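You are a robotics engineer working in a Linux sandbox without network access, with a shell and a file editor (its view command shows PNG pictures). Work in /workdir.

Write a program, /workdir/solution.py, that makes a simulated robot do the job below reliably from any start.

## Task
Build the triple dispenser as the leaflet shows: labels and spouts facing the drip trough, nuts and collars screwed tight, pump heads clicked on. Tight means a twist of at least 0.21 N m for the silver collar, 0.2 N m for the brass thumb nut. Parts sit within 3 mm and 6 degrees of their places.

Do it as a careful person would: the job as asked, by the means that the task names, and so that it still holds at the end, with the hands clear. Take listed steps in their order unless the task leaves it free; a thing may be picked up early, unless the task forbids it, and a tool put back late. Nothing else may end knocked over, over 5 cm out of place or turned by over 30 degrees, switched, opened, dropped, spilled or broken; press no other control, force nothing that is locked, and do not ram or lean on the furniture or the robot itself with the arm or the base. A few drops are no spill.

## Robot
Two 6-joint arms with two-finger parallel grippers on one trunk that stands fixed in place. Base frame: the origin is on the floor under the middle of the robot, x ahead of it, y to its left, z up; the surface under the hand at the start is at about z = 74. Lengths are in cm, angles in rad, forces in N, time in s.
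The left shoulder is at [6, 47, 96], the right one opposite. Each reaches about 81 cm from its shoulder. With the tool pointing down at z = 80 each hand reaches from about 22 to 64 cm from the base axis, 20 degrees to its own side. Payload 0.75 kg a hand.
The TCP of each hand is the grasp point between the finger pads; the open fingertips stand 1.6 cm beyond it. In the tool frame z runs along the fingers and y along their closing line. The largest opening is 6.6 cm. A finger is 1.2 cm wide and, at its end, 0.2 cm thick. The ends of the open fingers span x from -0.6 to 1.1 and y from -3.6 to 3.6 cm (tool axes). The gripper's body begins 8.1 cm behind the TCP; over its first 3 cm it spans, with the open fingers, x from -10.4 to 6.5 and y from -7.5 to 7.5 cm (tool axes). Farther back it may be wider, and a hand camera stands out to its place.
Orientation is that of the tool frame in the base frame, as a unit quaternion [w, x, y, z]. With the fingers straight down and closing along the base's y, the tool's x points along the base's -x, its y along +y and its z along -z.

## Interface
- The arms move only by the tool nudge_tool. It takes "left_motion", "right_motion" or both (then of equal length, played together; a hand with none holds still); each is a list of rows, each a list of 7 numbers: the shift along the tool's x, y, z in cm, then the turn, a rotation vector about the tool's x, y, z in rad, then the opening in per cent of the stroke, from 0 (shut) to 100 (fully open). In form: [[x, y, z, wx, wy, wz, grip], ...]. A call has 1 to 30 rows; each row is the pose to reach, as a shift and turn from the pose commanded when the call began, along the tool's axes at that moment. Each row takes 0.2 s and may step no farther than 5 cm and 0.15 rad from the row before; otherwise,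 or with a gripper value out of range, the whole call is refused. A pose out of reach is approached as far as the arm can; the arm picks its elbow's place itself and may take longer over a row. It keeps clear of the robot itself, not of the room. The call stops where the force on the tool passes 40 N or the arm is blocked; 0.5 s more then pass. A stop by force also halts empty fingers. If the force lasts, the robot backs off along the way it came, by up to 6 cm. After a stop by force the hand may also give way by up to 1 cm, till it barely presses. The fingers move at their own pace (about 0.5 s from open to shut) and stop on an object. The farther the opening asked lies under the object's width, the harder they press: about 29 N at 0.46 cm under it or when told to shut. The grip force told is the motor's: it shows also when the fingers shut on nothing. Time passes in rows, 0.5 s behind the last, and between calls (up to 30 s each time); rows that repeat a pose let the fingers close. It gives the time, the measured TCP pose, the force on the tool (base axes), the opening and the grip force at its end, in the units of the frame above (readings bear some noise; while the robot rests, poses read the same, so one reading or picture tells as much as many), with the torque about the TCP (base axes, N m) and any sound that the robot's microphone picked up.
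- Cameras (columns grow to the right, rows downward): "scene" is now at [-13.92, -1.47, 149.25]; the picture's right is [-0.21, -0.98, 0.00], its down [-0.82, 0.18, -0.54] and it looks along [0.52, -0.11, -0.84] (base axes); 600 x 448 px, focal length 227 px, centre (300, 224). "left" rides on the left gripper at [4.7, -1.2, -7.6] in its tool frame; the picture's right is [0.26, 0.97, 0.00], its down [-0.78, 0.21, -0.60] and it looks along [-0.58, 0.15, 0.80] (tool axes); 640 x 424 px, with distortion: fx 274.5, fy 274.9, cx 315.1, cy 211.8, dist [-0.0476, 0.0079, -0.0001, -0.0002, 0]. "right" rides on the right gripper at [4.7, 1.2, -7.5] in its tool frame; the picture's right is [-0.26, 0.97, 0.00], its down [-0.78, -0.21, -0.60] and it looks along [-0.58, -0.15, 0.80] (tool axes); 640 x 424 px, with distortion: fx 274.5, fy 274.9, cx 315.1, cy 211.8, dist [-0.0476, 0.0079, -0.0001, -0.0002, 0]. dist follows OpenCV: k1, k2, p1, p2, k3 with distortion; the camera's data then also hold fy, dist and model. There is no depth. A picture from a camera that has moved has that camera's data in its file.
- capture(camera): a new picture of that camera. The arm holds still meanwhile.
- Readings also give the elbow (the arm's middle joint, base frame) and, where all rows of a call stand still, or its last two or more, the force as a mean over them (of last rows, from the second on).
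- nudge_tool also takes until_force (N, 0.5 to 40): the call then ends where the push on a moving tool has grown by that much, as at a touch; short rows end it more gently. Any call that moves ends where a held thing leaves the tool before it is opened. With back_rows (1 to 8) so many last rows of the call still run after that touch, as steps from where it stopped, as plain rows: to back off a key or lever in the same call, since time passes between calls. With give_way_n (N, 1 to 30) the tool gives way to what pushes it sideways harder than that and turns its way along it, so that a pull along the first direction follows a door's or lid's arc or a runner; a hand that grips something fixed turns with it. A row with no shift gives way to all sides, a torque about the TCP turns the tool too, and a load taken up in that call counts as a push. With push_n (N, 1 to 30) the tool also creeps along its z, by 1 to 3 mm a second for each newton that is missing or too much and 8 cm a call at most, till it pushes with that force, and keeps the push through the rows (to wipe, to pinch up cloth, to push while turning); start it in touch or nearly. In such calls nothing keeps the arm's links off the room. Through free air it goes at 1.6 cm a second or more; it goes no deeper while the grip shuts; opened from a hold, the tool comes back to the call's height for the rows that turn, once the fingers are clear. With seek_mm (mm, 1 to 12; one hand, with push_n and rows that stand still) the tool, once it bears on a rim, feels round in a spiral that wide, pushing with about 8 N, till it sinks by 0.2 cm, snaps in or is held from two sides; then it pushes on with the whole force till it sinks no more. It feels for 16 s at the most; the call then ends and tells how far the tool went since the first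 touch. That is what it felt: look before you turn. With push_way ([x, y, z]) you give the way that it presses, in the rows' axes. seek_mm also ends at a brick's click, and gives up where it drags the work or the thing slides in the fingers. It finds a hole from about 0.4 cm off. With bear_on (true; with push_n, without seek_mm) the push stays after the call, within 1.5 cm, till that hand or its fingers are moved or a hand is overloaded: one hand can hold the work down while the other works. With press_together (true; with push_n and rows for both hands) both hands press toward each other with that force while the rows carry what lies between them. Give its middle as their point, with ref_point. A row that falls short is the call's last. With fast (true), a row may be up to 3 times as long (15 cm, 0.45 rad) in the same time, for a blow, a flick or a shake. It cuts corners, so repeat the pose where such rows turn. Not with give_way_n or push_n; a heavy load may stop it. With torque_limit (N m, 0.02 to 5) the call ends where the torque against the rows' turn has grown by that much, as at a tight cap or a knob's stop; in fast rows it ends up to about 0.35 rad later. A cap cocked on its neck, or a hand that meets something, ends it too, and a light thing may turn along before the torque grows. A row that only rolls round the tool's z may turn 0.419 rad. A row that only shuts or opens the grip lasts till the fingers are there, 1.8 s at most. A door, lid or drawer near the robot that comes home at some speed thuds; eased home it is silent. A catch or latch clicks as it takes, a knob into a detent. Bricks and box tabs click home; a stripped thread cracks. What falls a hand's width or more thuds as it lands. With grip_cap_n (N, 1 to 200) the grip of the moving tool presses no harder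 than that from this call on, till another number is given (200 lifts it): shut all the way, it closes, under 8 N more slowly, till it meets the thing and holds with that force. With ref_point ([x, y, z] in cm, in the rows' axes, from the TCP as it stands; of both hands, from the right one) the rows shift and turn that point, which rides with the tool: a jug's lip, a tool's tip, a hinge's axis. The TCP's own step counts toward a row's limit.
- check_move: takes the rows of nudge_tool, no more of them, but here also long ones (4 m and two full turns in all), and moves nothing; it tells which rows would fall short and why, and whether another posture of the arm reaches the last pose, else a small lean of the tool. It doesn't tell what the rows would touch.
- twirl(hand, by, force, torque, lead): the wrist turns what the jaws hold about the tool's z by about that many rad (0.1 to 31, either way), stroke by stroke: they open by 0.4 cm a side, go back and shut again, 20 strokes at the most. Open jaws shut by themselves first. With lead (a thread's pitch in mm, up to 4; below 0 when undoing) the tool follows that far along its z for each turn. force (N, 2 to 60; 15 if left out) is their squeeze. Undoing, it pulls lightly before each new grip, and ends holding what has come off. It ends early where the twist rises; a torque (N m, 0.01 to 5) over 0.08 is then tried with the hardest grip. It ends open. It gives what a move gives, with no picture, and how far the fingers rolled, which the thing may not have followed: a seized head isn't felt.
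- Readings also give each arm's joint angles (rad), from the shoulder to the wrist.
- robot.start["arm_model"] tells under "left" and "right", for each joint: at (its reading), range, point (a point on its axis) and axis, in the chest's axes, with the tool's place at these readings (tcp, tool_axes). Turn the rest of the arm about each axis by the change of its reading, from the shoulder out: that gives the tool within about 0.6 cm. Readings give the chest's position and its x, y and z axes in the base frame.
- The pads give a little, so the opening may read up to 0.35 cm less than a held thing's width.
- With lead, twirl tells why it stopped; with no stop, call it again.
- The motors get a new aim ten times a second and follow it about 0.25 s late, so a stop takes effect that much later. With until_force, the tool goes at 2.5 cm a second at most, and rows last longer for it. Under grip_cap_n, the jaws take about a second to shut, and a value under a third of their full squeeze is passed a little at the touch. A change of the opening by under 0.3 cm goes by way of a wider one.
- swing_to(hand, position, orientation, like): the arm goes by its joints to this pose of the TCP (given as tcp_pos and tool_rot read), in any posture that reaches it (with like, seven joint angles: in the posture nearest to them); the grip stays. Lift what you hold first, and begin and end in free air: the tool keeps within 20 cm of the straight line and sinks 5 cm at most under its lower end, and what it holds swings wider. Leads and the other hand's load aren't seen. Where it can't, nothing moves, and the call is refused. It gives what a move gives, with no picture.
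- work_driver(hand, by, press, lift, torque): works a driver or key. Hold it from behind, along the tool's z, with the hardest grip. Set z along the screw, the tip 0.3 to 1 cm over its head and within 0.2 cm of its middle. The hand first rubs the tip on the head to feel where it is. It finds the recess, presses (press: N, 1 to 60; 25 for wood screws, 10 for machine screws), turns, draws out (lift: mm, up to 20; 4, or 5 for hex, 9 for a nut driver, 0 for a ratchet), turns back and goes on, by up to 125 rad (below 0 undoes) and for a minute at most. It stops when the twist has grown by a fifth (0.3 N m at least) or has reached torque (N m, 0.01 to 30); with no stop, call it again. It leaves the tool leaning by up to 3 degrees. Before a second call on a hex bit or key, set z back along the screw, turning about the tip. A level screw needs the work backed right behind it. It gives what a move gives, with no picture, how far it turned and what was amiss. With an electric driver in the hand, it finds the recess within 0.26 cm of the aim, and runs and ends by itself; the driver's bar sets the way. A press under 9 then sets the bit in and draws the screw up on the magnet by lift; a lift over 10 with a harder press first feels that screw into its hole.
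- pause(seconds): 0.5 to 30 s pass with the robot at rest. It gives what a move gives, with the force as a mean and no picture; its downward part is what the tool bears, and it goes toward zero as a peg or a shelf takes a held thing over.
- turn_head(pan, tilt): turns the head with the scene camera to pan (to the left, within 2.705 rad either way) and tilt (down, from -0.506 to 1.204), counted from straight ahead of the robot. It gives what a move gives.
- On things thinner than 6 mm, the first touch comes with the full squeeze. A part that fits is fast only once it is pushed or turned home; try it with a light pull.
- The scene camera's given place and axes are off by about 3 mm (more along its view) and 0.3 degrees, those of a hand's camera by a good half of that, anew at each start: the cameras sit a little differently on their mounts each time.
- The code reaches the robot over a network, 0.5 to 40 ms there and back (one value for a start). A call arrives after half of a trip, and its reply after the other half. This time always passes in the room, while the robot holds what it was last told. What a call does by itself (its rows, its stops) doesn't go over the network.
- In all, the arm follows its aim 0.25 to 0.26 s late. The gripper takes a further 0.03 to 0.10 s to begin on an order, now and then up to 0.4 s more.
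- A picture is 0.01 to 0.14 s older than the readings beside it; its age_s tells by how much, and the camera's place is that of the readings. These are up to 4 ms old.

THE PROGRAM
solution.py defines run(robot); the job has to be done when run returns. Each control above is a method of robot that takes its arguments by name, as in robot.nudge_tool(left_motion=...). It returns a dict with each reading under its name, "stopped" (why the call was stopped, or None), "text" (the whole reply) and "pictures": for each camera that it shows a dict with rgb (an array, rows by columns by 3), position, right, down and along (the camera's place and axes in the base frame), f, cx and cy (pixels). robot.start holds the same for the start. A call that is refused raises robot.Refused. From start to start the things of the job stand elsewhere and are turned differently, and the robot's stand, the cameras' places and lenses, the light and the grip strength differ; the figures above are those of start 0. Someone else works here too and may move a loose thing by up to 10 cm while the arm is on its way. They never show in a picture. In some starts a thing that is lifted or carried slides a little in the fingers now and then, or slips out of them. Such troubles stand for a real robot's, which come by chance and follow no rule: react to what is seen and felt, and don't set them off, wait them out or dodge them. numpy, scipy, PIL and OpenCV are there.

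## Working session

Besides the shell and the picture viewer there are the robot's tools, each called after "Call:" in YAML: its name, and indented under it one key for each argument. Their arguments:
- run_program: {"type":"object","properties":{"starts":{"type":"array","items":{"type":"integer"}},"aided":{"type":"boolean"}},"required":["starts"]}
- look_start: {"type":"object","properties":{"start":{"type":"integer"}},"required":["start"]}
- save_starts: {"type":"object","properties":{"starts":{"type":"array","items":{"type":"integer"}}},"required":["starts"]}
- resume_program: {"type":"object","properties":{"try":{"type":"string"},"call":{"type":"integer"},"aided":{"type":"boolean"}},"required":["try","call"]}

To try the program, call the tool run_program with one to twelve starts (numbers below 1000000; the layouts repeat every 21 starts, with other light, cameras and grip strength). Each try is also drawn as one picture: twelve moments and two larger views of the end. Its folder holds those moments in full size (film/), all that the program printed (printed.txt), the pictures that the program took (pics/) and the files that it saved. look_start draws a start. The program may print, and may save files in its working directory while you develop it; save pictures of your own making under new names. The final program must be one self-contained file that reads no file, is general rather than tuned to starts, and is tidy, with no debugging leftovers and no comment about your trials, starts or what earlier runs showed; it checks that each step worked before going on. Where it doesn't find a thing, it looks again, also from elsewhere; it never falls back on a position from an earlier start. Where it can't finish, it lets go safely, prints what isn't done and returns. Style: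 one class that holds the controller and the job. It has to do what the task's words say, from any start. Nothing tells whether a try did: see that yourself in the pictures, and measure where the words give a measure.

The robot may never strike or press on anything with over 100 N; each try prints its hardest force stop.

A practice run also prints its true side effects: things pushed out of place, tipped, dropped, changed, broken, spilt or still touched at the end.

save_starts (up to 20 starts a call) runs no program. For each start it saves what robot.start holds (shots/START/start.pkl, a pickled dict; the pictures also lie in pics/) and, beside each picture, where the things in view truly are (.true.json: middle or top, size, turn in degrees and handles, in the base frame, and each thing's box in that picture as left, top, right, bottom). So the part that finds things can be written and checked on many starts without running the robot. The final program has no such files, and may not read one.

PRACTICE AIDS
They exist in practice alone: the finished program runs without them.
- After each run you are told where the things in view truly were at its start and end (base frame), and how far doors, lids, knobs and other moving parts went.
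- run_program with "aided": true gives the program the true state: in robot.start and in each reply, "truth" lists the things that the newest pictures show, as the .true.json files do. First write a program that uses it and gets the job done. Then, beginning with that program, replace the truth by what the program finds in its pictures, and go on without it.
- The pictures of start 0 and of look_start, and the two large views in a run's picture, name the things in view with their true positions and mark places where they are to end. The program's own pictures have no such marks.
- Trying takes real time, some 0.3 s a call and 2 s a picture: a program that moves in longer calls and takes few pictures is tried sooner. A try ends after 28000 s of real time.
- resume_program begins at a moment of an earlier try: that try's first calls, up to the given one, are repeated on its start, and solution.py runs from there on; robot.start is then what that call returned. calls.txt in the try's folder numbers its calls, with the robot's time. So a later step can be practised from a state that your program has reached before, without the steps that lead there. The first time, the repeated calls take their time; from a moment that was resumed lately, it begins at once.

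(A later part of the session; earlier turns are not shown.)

```bash
cd /workdir; cat src/e_kin.py src/f_world.py
```

```text
# ------------------------------------------------------------------ arm geometry

UPPER, FORE, HAND, CRANK = 30.59, 30.0, 19.97, 0.196
SHOULDER = {"left": np.array([6.0, 47.0, 96.0]), "right": np.array([6.0, -47.0, 96.0])}


def other(hand):
    return "left" if hand == "right" else "right"


def side_of(hand):
    return 1 if hand == "left" else -1


def joints_of(hand, readings):
    """The six joint angles, with the left arm's counted like the right arm's."""
    q = np.delete(np.asarray(readings, float), 2)
    return q * (-1, 1, 1, -1, 1, -1) if hand == "left" else q


def tool_at(hand, q):
    base, fore = turn((0, 0, q[0])), turn((0, q[1] + q[2], 0))
    rot = base @ fore @ turn((0, 0, q[3])) @ turn((0, q[4], 0)) @ turn((0, 0, q[5]))
    wrist = base @ (UPPER * turn((0, q[1] + CRANK, 0))[:, 2] + FORE * fore[:, 2])
    return pose(SHOULDER[hand] + wrist + HAND * rot[:, 2], rot)


def wrist_of(T):
    return T[:3, 3] - HAND * T[:3, 2]


def within_reach(hand, T):
    """T, drawn toward the shoulder as far as needed."""
    span = wrist_of(T) - SHOULDER[hand]
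    return shifted(T, span * min(60.35 / norm(span) - 1, 0))


def joints_for(hand, T):
    """Joint angles that put the tool at T, elbow up; None where it is out of reach."""
    wrist = wrist_of(T) - SHOULDER[hand]
    span = norm(wrist)
    if not 12 < span < UPPER + FORE:
        return None
    bend = np.arccos((span ** 2 - UPPER ** 2 - FORE ** 2) / (2 * UPPER * FORE))
    upper = np.arccos(wrist[2] / span) - np.arctan2(FORE * np.sin(bend), UPPER + FORE * np.cos(bend))
    base = np.arctan2(wrist[1], wrist[0])
    rest = (turn((0, 0, base)) @ turn((0, upper + bend, 0))).T @ T[:3, :3]
    return np.array([base, upper - CRANK, bend + CRANK, np.arctan2(rest[1, 2], rest[0, 2]),
                     np.arccos(np.clip(rest[2, 2], -1, 1)), np.arctan2(rest[2, 1], -rest[2, 0])])


LOWEST = np.array([-2.95, -1.7, 0.3, -2.0, 0.2, -2.95])
HIGHEST = np.array([2.95, 1.215, 3.0, 2.0, 2.15, 2.95])
STOPS = (-3.05, -1.8, CRANK + 0.08, -3.05, 0.05, -3.05), (3.05, 1.22, 3.1, 3.05, 2.19, 3.05)


def posture(hand, T):
    """Joint angles for T that keep clear of the joints' ends and of a straight wrist, else None."""
    q = joints_for(hand, T)
    return q if q is not None and (q > LOWEST).all() and (q < HIGHEST).all() else None


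def jacobian(hand, q, point=None):
    """The step of the tool, about a point on it, for each joint's turn."""
    base = turn((0, 0, q[0]))
    fore = base @ turn((0, q[1] + q[2], 0))
    tool = tool_at(hand, q)
    elbow = SHOULDER[hand] + UPPER * (base @ turn((0, q[1] + CRANK, 0)))[:, 2]
    wrist = elbow + FORE * fore[:, 2]
    axes = np.array([UP, base[:, 1], base[:, 1], fore[:, 2], fore @ turn((0, 0, q[3]))[:, 1], tool[:3, 2]])
    pivots = np.array([SHOULDER[hand], SHOULDER[hand], elbow, wrist, wrist, wrist])
    return np.vstack([np.cross(axes, (tool[:3, 3] if point is None else point) - pivots).T, axes.T])


def lag_of(q):
    """How far each command has to lead its joint: the steady part, and the part due to friction."""
    upper, fore, tool = np.sin([q[1] + CRANK, q[1] + q[2], q[1] + q[2] + q[4]])
    steady = np.array([0, 35 - 17 * upper - 45 * fore - 3 * tool, 18 - 28 * fore, 0, 1, 0])
    friction = np.array([2.0, max(6, 8 * upper + 11 * fore + 2 * tool - 1), 8, 2, 2.5, 2.5])
    return steady / 1000, friction / 1000


# ------------------------------------------------------------------ the gripper's shape

def finger_hulls(width):
    """Blade and knuckle of both fingers as hulls of points, in the tool's frame."""
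    blade = [(x, y, 1.58 - d) for d in (0, 4.5) for x in (-0.17 - 0.357 * d, 0.8 + 0.205 * d)
             for y in (0.098 * d, 0.24 + 0.424 * d)]
    side = [(1.8 + 0.97 * np.cos(a), -4.52 + 0.97 * np.sin(a)) for a in np.arange(12) * np.pi / 6]
    knuckle = [(x, y, z) for x, z in side + [(-1.78, -2.9), (-2.5, -5.5), (1.42, -7.2)] for y in (0.58, 2.75)]
    return [(np.array(hull) + (0, width / 2, 0)) * (1, sign, 1) for hull in (blade, knuckle) for sign in (1, -1)]


def finger_edges(width):
    shape = Shape()
    for sign in (1, -1):
        y = width / 2
        shape.line((-0.237, sign * (y + 0.02), 1.375), (-1.237, sign * (y + 0.294), -1.425), pitch=0.2)
        shape.line((0.843, sign * (y + 0.324), 1.375), (1.253, sign * (y + 1.172), -0.625), pitch=0.15)
        shape.line((0, sign * y, 1.575), (0.65, sign * y, 1.575), pitch=0.08)
    return shape


GRIPPER = Shape().filler(-3, 3, -8.5, 8.5, -11.5, -6.5).filler(-11.8, 7.2, -3.2, 3.2, -15, -7).round(0, 0, 4.5, -24, -11)
FINGERS = Shape().filler(-2.5, 2.8, -6.1, 6.1, -7, -2).filler(-1.5, 1.5, -4.8, 4.8, -2, TIP)
SWEPT = Shape().round(0, 0, 11, -24, -7).round(0, 0, 5.5, -7, TIP)
LINK = Shape().round(0, 0, 5.5, -5, 35)


class Reading:
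    """What one arm's motors tell."""

    def __init__(self, hand, reply):
        w, x, y, z = reply[hand + "_tool_rot"]
        self.pose = pose(reply[hand + "_tcp_pos"], Rotation.from_quat([x, y, z, w]).as_matrix())
        coarse, fine = joints_of(hand, reply[hand + "_joint angles"]), joints_for(hand, self.pose)
        self.joints = fine if fine is not None and np.abs(fine - coarse).max() < 0.1 else coarse
        self.width = reply[hand + "_grip_width"]
        self.force = np.array(reply[hand + "_ft_force"], float)


# ------------------------------------------------------------------ where things are

HANDS = ("left", "right")
JOINT_ERROR = np.array([0.03, 0.025, 0.03, 0.05, 0.04, 0.045])
OTHER_ERROR = np.r_[[0.2] * 3, [0.005] * 3, [0.005] * 9, [0.00012] * 9]
DRIFT = np.r_[[0.07] * 3, [0.003] * 3]
STANDING = (0.5, 0.5, 0.01, 0.001, 0.001, 0.05)
SEATED = (0.08, 0.08, 0.03, 0.004, 0.004, 0.015)


class Part:
    """A thing, at a pose on its parent: the table (None), another part, or a hand's name."""

    def __init__(self, kind, slot):
        self.kind, self.name, self.shape, self.slot = kind, kind.name, kind.shape, slot
        self.parent, self.local = None, np.eye(4)
        self.faces = np.zeros(4)
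        self.seat, self.fitted, self.grip, self.turned = None, False, None, 0.0


def carry(rot, origin, pivot):
    """Takes a step along the axes rot about origin to the base's axes and another pivot."""
    out = np.zeros((6, 6))
    out[:3, :3] = out[3:, 3:] = rot
    out[:3, 3:] = np.cross(rot.T, pivot - origin).T
    return out


class World:
    """A Kalman filter over the parts' poses, the cameras' mounts and the errors of the arms' readings."""

    def __init__(self):
        self.parts, self.readings, self.table, self.steps = [], {}, None, {}
        self.mean, self.cov = np.zeros(0), np.zeros((0, 0))
        self.error = {hand: self.new_slot(np.r_[JOINT_ERROR, OTHER_ERROR, DRIFT]) for hand in HANDS}
        for hand, slot in self.error.items():
            shift = jacobian(hand, joints_for(hand, pose((42, 0.45 * SHOULDER[hand][1], 90), DOWN)))[:3]
            joints = slice(slot.start, slot.start + 6)
            self.cov[joints, joints] = np.linalg.inv(np.diag(JOINT_ERROR ** -2) + shift.T @ shift / 0.5 ** 2)
        self.mount = {hand: self.new_slot([0.15] * 3 + [0.003] * 3) for hand in HANDS}
        self.mount["scene"] = self.new_slot([0.3, 0.3, 0.5] + [0.005] * 3)

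    def new_slot(self, spread):
        start = len(self.mean)
        self.mean = np.r_[self.mean, np.zeros(len(spread))]
        self.cov = np.pad(self.cov, (0, len(spread)))
        self.cov[start:, start:] = np.diag(np.square(spread))
        return slice(start, len(self.mean))

    def add(self, kind, T, parent=None, spread=STANDING):
        part = Part(kind, self.new_slot(np.zeros(6)))
        self.parts.append(part)
        self.put(part, T, parent, spread)
        return part

    def from_edge(self, spots):
        """How far spots (x, y) lie inside the table's edge."""
        middle = self.table.mean(0)
        halves = (self.table[1:3] - self.table[:2]) / 2
        return np.minimum(*(norm(half) - np.abs((spots - middle) @ half) / norm(half) for half in halves))

    def named(self, name):
        return [part for part in self.parts if part.name == name]

    def family(self, part):
        """The part and all that rides on it."""
        return [part] + [kin for child in self.parts if child.parent is part for kin in self.family(child)]

    def put(self, part, T, parent=None, spread=STANDING):
        """Forgets where a part was; it is now at the base pose T, riding on parent."""
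        part.parent, part.local = parent, inv(self.frame(parent)) @ T
        self.mean[part.slot] = 0
        self.cov[part.slot, :] = self.cov[:, part.slot] = 0
        self.loosen(part, spread)

    def loosen(self, part, spread, about=None):
        """Allows for a move of the part along and about the axes of a pose (else the base's axes at the part)."""
        here, rot = self.place(part)[:3, 3], self.frame(part.parent)[:3, :3]
        about = pose(here) if about is None else about
        mix = carry(rot.T, 0 * here, 0 * here) @ carry(about[:3, :3], about[:3, 3], here) * spread
        self.cov[part.slot, part.slot] += mix @ mix.T

    def note(self, hand, reading):
        """Takes an arm's new reading; the part of its error that is bound to the posture fades."""
        if hand in self.readings:
            moved = gap(self.readings[hand].pose, reading.pose)
            kept = np.exp(-norm(moved[:3]) / 30 - norm(moved[3:]) / 1.5)
            drift = slice(self.error[hand].stop - 6, self.error[hand].stop)
            self.mean[drift] *= kept
            self.cov[drift, :] *= kept
            self.cov[:, drift] *= kept
            self.cov[drift, drift] += np.diag((1 - kept ** 2) * DRIFT ** 2)
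        self.readings[hand] = reading

    @staticmethod
    def error_basis(hand, T):
        """The tool's step for each error of the arm other than its joints' offsets."""
        away = T[:3, 3] - (42, 0.45 * SHOULDER[hand][1], 85)
        return np.hstack([np.eye(6), np.kron(np.eye(6), away), np.eye(6)])

    def misread(self, hand, T, joints):
        """The step from a pose as read, at these joints, to the true one."""
        error = self.mean[self.error[hand]]
        key = hand, T.tobytes(), error.tobytes()
        if key not in self.steps:
            if len(self.steps) > 200:
                self.steps.clear()
            self.steps[key] = gap(tool_at(hand, joints), tool_at(hand, joints + error[:6])) + self.error_basis(hand, T) @ error[6:]
        return self.steps[key]

    def tool(self, hand):
        """The tool's true pose."""
        now = self.readings[hand]
        return stepped(now.pose, self.misread(hand, now.pose, now.joints))

    def load(self, hand):
        return next((part for part in self.parts if part.parent == hand), None)

    def arm(self, hand):
        """Shapes and poses of an arm's fingers, gripper, forearm, upper arm and load."""
        q, tool, part = self.readings[hand].joints, self.tool(hand), self.load(hand)
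        upper = pose(SHOULDER[hand], turn((0, 0, q[0])) @ turn((0, q[1] + CRANK, 0)))
        fore = upper @ pose(UPPER * UP, turn((0, q[2] - CRANK, 0)))
        return [(FINGERS, tool), (GRIPPER, tool), (LINK, fore), (LINK, upper)] + ([(part.shape, self.place(part))] if part else [])

    def as_read(self, hand, T):
        """What the arm will read when the tool truly is at T."""
        error = self.mean[self.error[hand]]
        joints = joints_for(hand, within_reach(hand, stepped(T, -self.error_basis(hand, T) @ error[6:])))
        return tool_at(hand, joints - error[:6])

    def frame(self, parent):
        if parent is None:
            return np.eye(4)
        return self.tool(parent) if parent in HANDS else self.place(parent)

    def place(self, part):
        """The part's pose in the base frame."""
        return self.frame(part.parent) @ stepped(part.local, self.mean[part.slot])

    def sway(self, body, pivot):
        """The step of a part or tool about a pivot for each change of the filter's state."""
        out = np.zeros((6, len(self.mean)))
        while isinstance(body, Part):
            out[:, body.slot] = carry(self.frame(body.parent)[:3, :3], self.place(body)[:3, 3], pivot)
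            body = body.parent
        if body is not None:
            now = self.readings[body]
            slopes = np.hstack([jacobian(body, now.joints), self.error_basis(body, now.pose)])
            out[:, self.error[body]] = carry(np.eye(3), now.pose[:3, 3], pivot) @ slopes
        return out

    def aim(self, view):
        """Gives the view its true pose; returns the camera's step for each change of the state."""
        slot = self.mount[view.camera]
        if view.camera == "scene":
            view.T, rot, out = stepped(view.given, self.mean[slot]), np.eye(3), self.sway(None, None)
        else:
            if self.readings[view.camera] is not view.reading:
                self.note(view.camera, view.reading)
            tool = self.tool(view.camera)
            view.T, rot = tool @ stepped(inv(view.reading.pose) @ view.given, self.mean[slot]), tool[:3, :3]
            out = self.sway(view.camera, view.T[:3, 3])
        out[:, slot] = carry(rot, np.zeros(3), np.zeros(3))
        return out

    def view(self, picture, camera):
        """The picture as a view, with the arms masked."""
        view = View(picture, camera, self.readings.get(camera))
        self.aim(view)
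        for hand in HANDS:
            now = self.readings[hand]
            if hand == camera:
                for hull in finger_hulls(now.width):
                    view.cover(view.free, apply(self.tool(hand), hull), 0, 3)
            else:
                for hull in finger_hulls(now.width):
                    view.cover(view.free, apply(self.tool(hand), hull * (1.1, 1.05, 1) + (0, 0, 0.2)), 0, 1)
                for shape, T in self.arm(hand)[1:4]:
                    for corners in shape.corners:
                        view.cover(view.free, apply(T, corners), 0)
        return view

    def blockers(self, view, part=None, T=None, shape=None):
        """The other parts that may hide some of a part, or of a shape at T."""
        def cone(shape, T):
            corners = apply(T, shape.corners.reshape(-1, 3)) - view.T[:3, 3]
            rays = corners / np.linalg.norm(corners, axis=1, keepdims=True)
            middle = rays.mean(0) / norm(rays.mean(0))
            return middle, np.arccos(np.clip((rays @ middle).min(), -1, 1))

        way, width = cone(shape or part.shape, self.place(part) if T is None else T)
        others = [(other.shape, self.place(other)) for other in self.parts if other is not part]
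        cones = [cone(*other) for other in others]
        return [other for other, (axis, half) in zip(others, cones) if way @ axis > np.cos(min(width + half, 3))]

    def learn_mount(self, picture, hand):
        """Finds how the camera sits on the gripper from the edges of the open fingers."""
        view = View(picture, hand, self.readings[hand])
        given, step = inv(view.reading.pose) @ view.given, np.zeros(6)
        prior = np.diag(np.r_[[0.15] * 3, [0.003] * 3] ** -2)
        for reach in (14, 10, 7, 4, 3, 2):
            view.T = stepped(given, step)
            points, pixels, normals, weights = outline(view, finger_edges(view.reading.width), np.eye(4))
            offsets, clear = view.nearest_edges(pixels, normals, reach)
            sides = np.array([view.sample(view.level, pixels + (offsets + k)[:, None] * normals) for k in (-3, 3)])
            weights = 0.3 * clear * (sides.max(0) > 1.4 * sides.min(0)) / (1 + (offsets / (0.5 * reach)) ** 2) ** 2
            slope = -pull(view, points, normals, view.T[:3, 3])
            known = slope.T @ (slope * weights[:, None]) + prior
            step = step + np.linalg.solve(known, slope.T @ (weights * offsets) - prior @ step)
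        slot = self.mount[hand]
        self.mean[slot], self.cov[slot, slot] = step, np.linalg.inv(known)

    def register(self, view, parts, span=0.05):
        """Hints for parts that all seem shifted because the camera is turned by up to span."""
        self.aim(view)
        eye, step = view.T[:3, 3], np.zeros(6)
        for cell, count in ((0.007, int(span / 0.007)), (0.0035, 3)):
            edges = {part: outline(view, part.shape, stepped(self.place(part), step, eye)) for part in parts}
            parts = [part for part in parts if edges[part][3].sum() > 5]
            if not parts:
                return []
            turns = [(np.r_[0, 0, 0, axis * cell * gain], count // fewer)
                     for axis, gain, fewer in zip(view.T[:3, :3].T, (1, 1, 2), (1, 1, 3))]
            score, more = match(view, [np.concatenate(e) for e in zip(*(edges[part] for part in parts))], turns, eye)
            step = step + more
        return [(part, stepped(self.place(part), step, eye)) for part in parts] if score > 0.3 else []

    def observe(self, view, parts, hints=()):
        """Fits the edges of the parts to the view; hints are (part, pose at which it seems to be).

        Gives for each part in view the share of its edges that were found and their weight.
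        """
        camera = self.aim(view)
        start = self.mean.copy()
        if hints:
            terms = []
            for part, seems in hints:
                T = self.place(part)
                points, _, normals, weights = outline(view, part.shape, seems)
                slope = pull(view, points, normals, view.T[:3, 3])
                offsets = slope @ carry(np.eye(3), T[:3, 3], view.T[:3, 3]) @ gap(T, seems)
                terms.append((self.sway(part, view.T[:3, 3]) - camera, slope, offsets, weights * 20 / (weights.sum() + 20)))
            self.weigh(terms, start)
        edges, found, terms = {}, {}, []
        for turn_no, limit in enumerate((6, 4, 3, 2, 1.6)):
            camera, eye, terms = self.aim(view), view.T[:3, 3], []
            for part in parts:
                T = self.place(part)
                if turn_no in (0, 2):
                    points, _, normals, weights = outline(view, part.shape, T)
                    if weights.sum() >= 3:
                        points, _, normals, weights = outline(view, part.shape, T, self.blockers(view, part))
                    some = slice(None, None, 1 + len(points) // 250)
                    edges[part] = apply(inv(T), points[some]), normals[some], weights[some] * some.step
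                local, normals, weights = edges[part]
                if weights.sum() < 3:
                    continue
                points = apply(T, local)
                slope, sway = pull(view, points, normals, eye), self.sway(part, eye) - camera
                scale = view.focal[0] / norm(points.mean(0) - eye)
                doubt = np.sqrt(np.median(((slope @ (sway @ self.cov @ sway.T)) * slope).sum(1)))
                reach = float(np.clip(2.5 * doubt, 1.6, limit * max(1, scale / 16)))
                offsets, clear = view.nearest_edges(view.project(points), normals, reach)
                good = weights * clear / (1 + (offsets / (0.55 * reach)) ** 2) ** 2
                found[part] = good.sum() / weights.sum(), weights.sum()
                if found[part][0] > (0.1 if turn_no < 3 else 0.25):
                    noise = 0.35 ** 2 + (0.015 * scale) ** 2
                    terms.append((sway, slope, offsets, good / noise * 25 / (good.sum() + 25)))
            gain = self.weigh(terms, start)
        if terms:
            self.cov = self.cov - gain
            self.cov = (self.cov + self.cov.T) / 2
        for part in self.parts:
            part.local = stepped(part.local, self.mean[part.slot])
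            self.mean[part.slot] = 0
        self.aim(view)
        return found

    def read_labels(self, view):
        """Gathers for each side of each bottle how much it looks like the label, against the plain band under it."""
        self.aim(view)
        across, up = (axis.ravel() for axis in np.meshgrid(np.linspace(-1.3, 1.3, 5), (1.0, 1.7, 3.6, 4.4, 5.2, 6.0, 6.8)))
        for part in self.parts:
            if part.name not in BOTTLES:
                continue
            for side, T in enumerate(spins(self.place(part), 4)):
                points = apply(T, np.c_[across, np.full(across.size, -2.62), up])
                way = view.T[:3, 3] - points.mean(0)
                facing = -T[:3, 1] @ way / norm(way)
                shown = view.shows(view.project(points)) & (apply(inv(view.T), points)[:, 2] > 2)
                if facing < 0.2 or not shown.any():
                    continue
                for shape, at in self.blockers(view, part):
                    shown &= ~shape.hides(apply(inv(at), view.T[:3, 3]), apply(inv(at), points), -0.2)
                blue = view.sample(view.tint, view.project(points)) @ (0, -1, 1)
                patch, band = blue[shown & (up > 2)], blue[shown & (up < 2)]
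                if len(patch) > 7 and len(band) > 2:
                    lighter = np.median(patch) - np.median(band)
                    label = -0.15 - lighter if part.kind.paint == "white" else lighter - 0.42
                    part.faces[side] += np.clip(label / 0.25, -1, 1) * min(facing * shown.mean() * view.focal[0] / norm(way) / 2, 1)

    def weigh(self, terms, start):
        """One step of the filter from the state start; gives what it would take off the covariance."""
        if not terms:
            self.mean = start.copy()
            return None
        sway = np.vstack([term[0] for term in terms])
        known = block_diag(*(slope.T @ (slope * weights[:, None]) for _, slope, _, weights in terms))
        push = np.concatenate([slope.T @ (weights * offsets) for _, slope, offsets, weights in terms])
        spread = self.cov @ sway.T
        gain = np.linalg.solve((np.eye(len(known)) + known @ sway @ spread).T, spread.T).T
        self.mean = start + gain @ (push + known @ sway @ (self.mean - start))
        return gain @ known @ spread.T
```

```bash
cd /workdir; cat src/g_find.py src/h_plan.py
```

```text
# ------------------------------------------------------------------ finding things

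CELL = 0.35
SURE = {"conditioner": 0.08, "head": 0.26, "nut": 0.25, "trough": 0.25, "bar": 0.27, "grid": 0.2, "collar": 0.19}
WHOLE_TABLE = (16, 84, -66, 66)


def table_outline(view):
    """The corners of the table top, from a view of all of it."""
    image = (painted("table", view.tint) > 0.5).astype(np.uint8) * view.free
    count, labels = cv2.connectedComponents(cv2.morphologyEx(image, cv2.MORPH_OPEN, np.ones((3, 3))))
    top = labels == 1 + np.bincount(labels.ravel(), minlength=count + 1)[1:].argmax()
    spots = view.on_level(np.argwhere(top)[::3, ::-1], TABLE)[:, :2]
    return cv2.boxPoints(cv2.minAreaRect(spots.astype(np.float32)))


def stencil(kind, rest, level):
    """The cut through a resting shape at a level, less a band around it, on the search grid."""
    half = int((np.linalg.norm(apply(rest, kind.shape.corners)[..., :2], axis=-1).max() + 1.5) / CELL)
    x, y = np.meshgrid(*[np.arange(-half, half + 1) * CELL] * 2, indexing="ij")
    inside = kind.shape.distance(apply(inv(rest), np.c_[x.ravel(), y.ravel(), np.full(x.size, level)])).reshape(x.shape) < 0.03
    away = ndimage.distance_transform_edt(~inside) * CELL
    band = (away > 0.4) & (away < 1.3)
    return (inside / max(inside.sum(), 1) - band / band.sum()).astype(np.float32)


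class Search:
    """Looks for kinds of things in several views at once, leaving out what is known."""

    def __init__(self, world, views, area=WHOLE_TABLE, without=()):
        self.world, self.views = world, views
        self.x, self.y = np.meshgrid(np.arange(area[0], area[1], CELL), np.arange(area[2], area[3], CELL), indexing="ij")
        self.roofs = [np.zeros(view.free.shape, np.float32) for view in views]
        self.known = []
        self.inside = world.from_edge(np.stack([self.x, self.y], -1))
        self.reached = np.hypot(self.x - SHOULDER["left"][0], np.abs(self.y) - SHOULDER["left"][1]) < 77
        for part in world.parts:
            if part not in without:
                self.leave_out(part.shape, world.place(part))

    def leave_out(self, shape, T):
        self.known.append((shape, T))
        for view, roof in zip(self.views, self.roofs):
            own = np.zeros_like(roof)
            for corners in sorted(apply(T, shape.corners), key=lambda c: c[:, 2].max()):
                view.cover(own, corners, float(corners[:, 2].max()), 1)
            np.maximum(roof, own, out=roof)

    def paint_map(self, paint, level):
        """How much of a paint the views show at each cell of a level over the table."""
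        size = self.x.shape[::-1]
        few = [cv2.resize(axis, (size[0] // 8 + 2, size[1] // 8 + 2), interpolation=cv2.INTER_LINEAR) for axis in (self.x, self.y)]
        cells = np.c_[few[0].ravel(), few[1].ravel(), np.full(few[0].size, TABLE + level)]
        total, weight = np.zeros(self.x.shape, np.float32), np.float32(0.05)
        for view, roof in zip(self.views, self.roofs):
            local = apply(inv(view.T), cells)
            sharp = np.minimum(view.focal[0] / np.maximum(local[:, 2], 1) / 8, 1.5) * (local[:, 2] > 2)
            pixels, sharp = (cv2.resize(values.astype(np.float32).reshape(few[0].shape + (-1,)), size)
                             for values in (view.pixels(local), sharp))
            clear = sharp * view.sample(view.free, pixels) * (view.sample(roof, pixels) < TABLE + level - 0.6)
            total, weight = total + clear * painted(paint, view.sample(view.tint, pixels)), weight + clear
        return (total / weight * (self.inside > 0.5)).astype(np.float32)

    def candidates(self, kind, rest, levels, count):
        """The likeliest poses by colour alone, and the step between the turns that were tried."""
        maps = [self.paint_map(kind.paint, level) for level in levels]
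        stencils = [stencil(kind, rest, level) for level in levels]
        first, last = kind.turns if rest[2, 2] > 0.9 else (0, 2 * np.pi)
        step = np.clip(3.5 / (len(stencils[0]) * CELL), 0.1, 0.26)
        best, yaws = np.full(self.x.shape, -1, np.float32), np.zeros(self.x.shape)
        for yaw in np.arange(first, last + 0.01, step):
            score = 0
            for image, cut in zip(maps, stencils):
                spin = cv2.getRotationMatrix2D((len(cut) // 2,) * 2, np.degrees(yaw), 1)
                score = score + cv2.filter2D(image, -1, cv2.warpAffine(cut, spin, cut.shape), borderType=cv2.BORDER_CONSTANT)
            yaws[score > best] = yaw
            best = np.maximum(best, score)
        best = best / len(levels) * (self.inside > 1.2) * (self.reached | (not kind.grips))
        peaks = np.argwhere((best == ndimage.maximum_filter(best, 9)) & (best > 0.08))
        peaks = sorted(map(tuple, peaks), key=lambda p: -best[p])[:count]
        return [(best[p], standing(self.x[p], self.y[p], yaws[p]) @ rest) for p in peaks], step

    def confirm(self, kind, T, twist):
        """The edge contrast that the best views show for a thing near T, and where they show it."""
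        seen = [outline(view, kind.shape, T)[3].sum() * view.focal[0] / norm(T[:3, 3] - view.T[:3, 3]) for view in self.views]
        scores, steps, weights = [], [], []
        for k in np.argsort(seen)[::-1][:4]:
            view = self.views[k]
            if seen[k] > 0.2 * max(seen):
                edges = outline(view, kind.shape, T, self.known)
                score, at = slide(view, kind, T, 1.0, twist, edges)
                scores.append(score)
                steps.append(gap(T, at))
                weights.append(edges[3].sum() * view.focal[0] / norm(T[:3, 3] - view.T[:3, 3]) + 1e-6)
        if not scores:
            return 0.0, T
        return np.average(scores, weights=weights), stepped(T, np.average(steps, 0, weights * (np.array(scores) + 0.01) ** 4))

    def find(self, kind, count=1, rest=None, levels=None):
        """Likely (score, pose) of a kind, best first; a score over 1 is that of a thing that is there."""
        rest = np.eye(4) if rest is None else rest
        candidates, step = self.candidates(kind, rest, levels or kind.levels, count + 3)
        scored = []
        for colour, T in candidates:
            if colour < 0.35 * candidates[min(count, len(candidates)) - 1][0]:
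                continue
            ways = [stepped(T, np.r_[0, 0, 0, 0, 0, np.radians(yaw)]) for yaw in kind.doubts]
            edge, T = max((self.confirm(kind, way, step) for way in ways), key=lambda c: c[0])
            scored.append((np.sqrt(colour) * edge ** 2 / SURE.get(kind.name, 0.17), T))
        chosen = []
        for entry in sorted(scored, key=lambda c: -c[0]):
            if all(norm(gap(entry[1], other[1])[:3]) > 2.0 for other in chosen):
                chosen.append(entry)
        return chosen


# ------------------------------------------------------------------ planning

REACH, HOVER = 60.1, 3.5
BODY = (Shape().filler(-30, 19.3, -60, 60, 60, 83.6)
        .round(6, 47, 11.5, 80, 89).round(6, 47, 7, 89, 102).round(6, -47, 11.5, 80, 89).round(6, -47, 7, 89, 102))


@lru_cache(64)
def gripper_balls(width):
    """The gripper as balls (x, y, z, radius) in the tool's frame."""
    finger = [(1.8, y, -4.5, 1.1) for y in (1.3, 2.1)]
    for d in (0.14, 0.7, 1.4, 2.2, 3.1, 4.2, 5.5, 7.0):
        r = 0.12 + 0.163 * d
        finger += [(x, 0.098 * d + r, TIP - d, r) for x in np.linspace(r - 0.17 - 0.357 * d, 0.8 + 0.205 * d - r, 3)]
    finger = np.array(finger) + (0, width / 2, 0, 0)
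    rail = [(x, y, -8.8, 1.5) for x in (-0.8, 0.8) for y in np.linspace(-6.4, 6.4, 7)]
    camera = [(5.3, y, z, 1.35) for y in (-2.3, 0, 2.3) for z in (-8.4, -11)]
    housing = [(x, y, -10.9, 1.6) for x in (-9.4, -6.5, -3.5) for y in (-1.2, 1.2)] + [(-8.5, 0, -12.5, 2.6)]
    wrist = [(0, 0, z, 4) for z in (-13, -17, -21)]
    return np.vstack([finger, finger * (1, -1, 1, 1), rail, camera, housing, wrist])


class Room:
    """What stands in the way of one arm."""

    def __init__(self, world, hand, without=(), extra=()):
        self.hand = hand
        self.things = [(part.shape, inv(world.place(part))) for part in world.parts
                       if part not in without and part.parent not in HANDS]
        self.things += [(shape, inv(T)) for shape, T in extra] + [(BODY, np.eye(4))] * (hand is not None and BODY not in without)

    def distance(self, points, radii=0.0, table=True, enough=3.0):
        """How far the balls are from the nearest thing, up to enough."""
        radii = np.broadcast_to(radii, len(points))
        out = np.minimum(points[:, 2] - radii - TABLE if table else np.full(len(points), enough), enough)
        for shape, back in self.things:
            local = apply(back, points)
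            near = np.flatnonzero(np.maximum(shape.box[0] - local, local - shape.box[1]).max(1) < radii + enough)
            if len(near):
                out[near] = np.minimum(out[near], shape.distance(local[near]) - radii[near])
        return out

    def clearance(self, tools, width, load=None, table=True):
        """For each tool pose the room around the fingertips or the load, and around the rest of the arm."""
        balls = gripper_balls(width)
        if load is not None:
            balls = np.vstack([balls, np.c_[load, np.zeros(len(load))]])
        is_tip = np.r_[(balls[:, 2] > -1.0) | (balls[:, 3] == 0), [False] * 4]
        points = []
        for T in tools:
            q = joints_for(self.hand, T)
            fore = turn((0, 0, q[0])) @ turn((0, q[1] + q[2], 0))[:, 2]
            points += [apply(T, balls[:, :3]), wrist_of(T) - np.outer((5, 10, 15, 20), fore)]
        radii = np.tile(np.r_[balls[:, 3], [4] * 4], len(tools))
        room = self.distance(np.vstack(points), radii, table).reshape(len(tools), -1)
        return room[:, is_tip].min(1), room[:, ~is_tip].min(1)


def strain(hand, T, limit=REACH):
    """How awkward a tool pose is for the arm; infinite where it is not reached."""
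    q = posture(hand, T)
    span = norm(wrist_of(T) - SHOULDER[hand])
    if q is None or span > limit:
        return np.inf
    return 0.12 * max(span - 57.5, 0) ** 2 + 2 * max(0.6 - q[4], 0) + 0.5 * max(abs(q[5]) - 2.2, 0) + 0.1 * np.abs(q[[3, 5]]).sum()


def routes(hand, start, goal):
    """Ways from one tool pose to another, the lowest first: up, across and down."""
    relative = Rotation.from_matrix(goal[:3, :3] @ start[:3, :3].T).as_quat()
    twist = wrap(2 * np.arctan2(relative[2], relative[3]))
    rest = turn_of(turn((0, 0, -twist)) @ goal[:3, :3] @ start[:3, :3].T)
    begin, end = wrist_of(start), wrist_of(goal)

    def raised(wrist, level):
        out = np.r_[wrist[:2], max(wrist[2], level)] - SHOULDER[hand]
        out[:2] *= min(1, np.sqrt(max(norm(wrist - SHOULDER[hand]), 59.7) ** 2 - out[2] ** 2) / norm(out[:2]))
        return out + SHOULDER[hand]

    for level in (0, *np.arange(min(begin[2], end[2]) + 3, 138, 3.0)):
        for spin in (twist, twist - np.sign(twist + 1e-9) * 2 * np.pi):
            keys = np.array([begin, raised(begin, level), raised(end, level), end])
            lengths = np.linalg.norm(np.diff(keys, axis=0), axis=1) + 1e-6
            lengths[1] = max(lengths[1], 25 * (abs(spin) + norm(rest)))
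            marks = np.r_[0, np.cumsum(lengths)]
            tools, last = [], None
            for at in np.linspace(0, marks[-1], 2 + int(marks[-1] / 1.6)):
                share = np.clip((at - marks[1]) / lengths[1], 0, 1)
                rot = turn((0, 0, share * spin)) @ turn(share * rest) @ start[:3, :3]
                T = pose(np.array([np.interp(at, marks, keys[:, k]) for k in range(3)]) + HAND * rot[:, 2], rot)
                q = joints_for(hand, T)
                if q is None or q[4] < 0.12 or abs(q[5]) > 3.02 or (last is not None and np.abs(q - last).max() > 0.6):
                    break
                tools.append(T)
                last = q
            else:
                yield tools
                break


def pitch_cost(pitch):
    return (pitch / 25) ** 2 + abs(pitch) / 40


def reach_cost(hand, points):
    """For each point the least cost of pitching the tool so that it gets there."""
    pitch = np.arange(0, 57, 7)[:, None]
    off = points - SHOULDER[hand]
    span = np.hypot(np.hypot(*off[:, :2].T) - HAND * np.sin(np.radians(pitch)), off[:, 2] + HAND * np.cos(np.radians(pitch)))
    return np.where(span > REACH, np.inf, pitch_cost(pitch) + 0.12 * np.maximum(span - 57.5, 0) ** 2).min(0)


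class Hold:
    """One hand's grasp of a part: the grip, and the tool's pose in the part's frame, as it lies and once lifted."""

    def __init__(self, hand, grip, tool, lifted, pitch=0, lean=0):
        self.hand, self.grip, self.tool, self.lifted, self.pitch = hand, grip, tool, lifted, abs(pitch)
        self.cost = grip.cost + pitch_cost(pitch) + 20 * abs(lean)


@cache
def holds_of(kind, firm=CARRYING):
    return [Hold(hand, grip, grip.tool(way, np.radians(pitch), lean), grip.tool(way, np.radians(pitch)), pitch, lean)
            for grip in kind.grips if grip.firm >= firm for way in grip.ways for lean in grip.leans for hand in HANDS
            for pitch in range(-grip.steepest, grip.steepest + 1, 7)]


class Seat:
    """A part's place on another part.

    catches are the heights over it at which the part may catch on its way down. A part with a thread
    of some pitch comes to rest at the height where that begins.
    """

    def __init__(self, parent, spot, catches, thread=0.0, pitch=0.0, clicks=False):
        self.parent, self.local, self.catches = parent, pose(spot), catches
        self.thread, self.pitch, self.clicks = thread, pitch, clicks


class Station:
    """Where a part is picked up or set down: poses of which any will do, and the straight rise over them."""

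    def __init__(self, world, part, poses, rise=HOVER, picking=False):
        self.part, self.poses, self.rise, self.picking = part, np.array(poses), rise, picking
        self.rooms = {hand: Room(world, hand, world.family(part)) for hand in HANDS}
        self.known = {}

    def tool(self, hold):
        return hold.tool if self.picking else hold.lifted

    def bounds(self, hold):
        """For each pose a lower bound of the hold's cost, from the reach alone."""
        wrists = self.poses[:, :3, :3] @ wrist_of(self.tool(hold)) + self.poses[:, :3, 3] - SHOULDER[hold.hand]
        span = np.maximum(np.linalg.norm(wrists, axis=1), np.linalg.norm(wrists + self.rise * UP, axis=1))
        return np.where(span > REACH, np.inf, 0.12 * np.maximum(span - 57.5, 0) ** 2)

    def best(self, hold):
        """The hold's least cost here, and the pose that has it."""
        if hold not in self.known:
            tools = self.poses @ self.tool(hold)
            strains = [strain(hold.hand, T) if bound < np.inf else bound for T, bound in zip(tools, self.bounds(hold))]
            self.known[hold] = cheapest(zip(strains, self.poses), lambda T: self.cost(hold, T))
        return self.known[hold]

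    def cost(self, hold, T):
        tools = [shifted(T @ self.tool(hold), UP * up) for up in np.linspace(0, self.rise, 3)]
        cost = max(strain(hold.hand, tool) for tool in tools)
        if cost == np.inf or abs(joints_for(hold.hand, tools[0])[5] - joints_for(hold.hand, tools[2])[5]) > 1:
            return np.inf
        opening = hold.grip.opening if self.picking else hold.grip.loose
        balls = gripper_balls(opening)
        low = apply(tools[0], balls[:, :3])[:, 2] - balls[:, 3] - TABLE
        is_body = balls[:, 2] < -1.0
        own = self.part.shape.distance(apply(hold.tool, balls[is_body, :3])) - balls[is_body, 3]
        if low[is_body].min() < 0.3 or own.min() < -0.05:
            return np.inf
        tips, body = (room.min() for room in self.rooms[hold.hand].clearance(tools, opening, table=False))
        if tips < -0.02 or body < 0.3:
            return np.inf
        high = wrist_of(tools[0]) + UP * max(TABLE + 16 - T[2, 3], 0) * (not self.picking)
        cost += 0.8 * max(norm(high - SHOULDER[hold.hand]) - 60, 0)
        return cost + 0.5 * max(1.5 - min(body, low[is_body].min()), 0) ** 2 + 2 * max(0.25 - tips, 0)


def cheapest(options, cost):
    """The least cost and its option; options are (lower bound of the cost, option)."""
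    best, chosen = np.inf, None
    for bound, option in sorted(options, key=lambda o: o[0]):
        if bound >= best - 0.05:
            break
        value = cost(option)
        if value < best:
            best, chosen = value, option
    return best, chosen


def best_hold(holds, stations, limit=np.inf):
    """The least cost of a hold that serves at all the stations, and that hold."""
    def cost(hold):
        total = hold.cost
        for station in stations:
            total += station.best(hold)[0] if total < np.inf else 0
        return total

    bounds = [hold.cost + sum(station.bounds(hold).min() for station in stations) for hold in holds]
    return cheapest([option for option in zip(bounds, holds) if option[0] < limit], cost)


def free_spots(world, part, keep_out=()):
    """Poses on the table at which a part could be put by, and how much room each leaves around it."""
    x, y = np.meshgrid(np.arange(10.0, 85), np.arange(-75.0, 76), indexing="ij")
    room = Room(world, None, world.family(part), keep_out)
    free = room.distance(np.c_[x.ravel(), y.ravel(), np.full(x.size, TABLE + 1)], table=False, enough=9).reshape(x.shape)
    free = np.minimum(free, world.from_edge(np.stack([x, y], -1)) + 0.5)
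    spots = np.mgrid[25:65:2.5, -58:59:2.5].reshape(2, -1).T
    corners = part.shape.corners.reshape(-1, 3)
    if part.kind.alike == 2:
        yaws, margin = np.arange(8) * np.pi / 8, corners[:, 1].max()
        spine = np.outer(np.linspace(-1, 1, 13), (corners[:, 0].max() - margin / 2, 0, 0))
    else:
        yaws, margin, spine = [0.0], np.hypot(*corners[:, :2].T).max(), np.zeros((1, 3))
    out = []
    for yaw in yaws:
        cells = spots[:, None] + apply(standing(0, 0, yaw), spine)[:, :2] - (x[0, 0], y[0, 0])
        around = ndimage.map_coordinates(free, cells.transpose(2, 0, 1), order=1).min(1) - margin
        out += [(standing(*spot, yaw), left) for spot, left in zip(spots, around) if left > 1.5]
    return out
```

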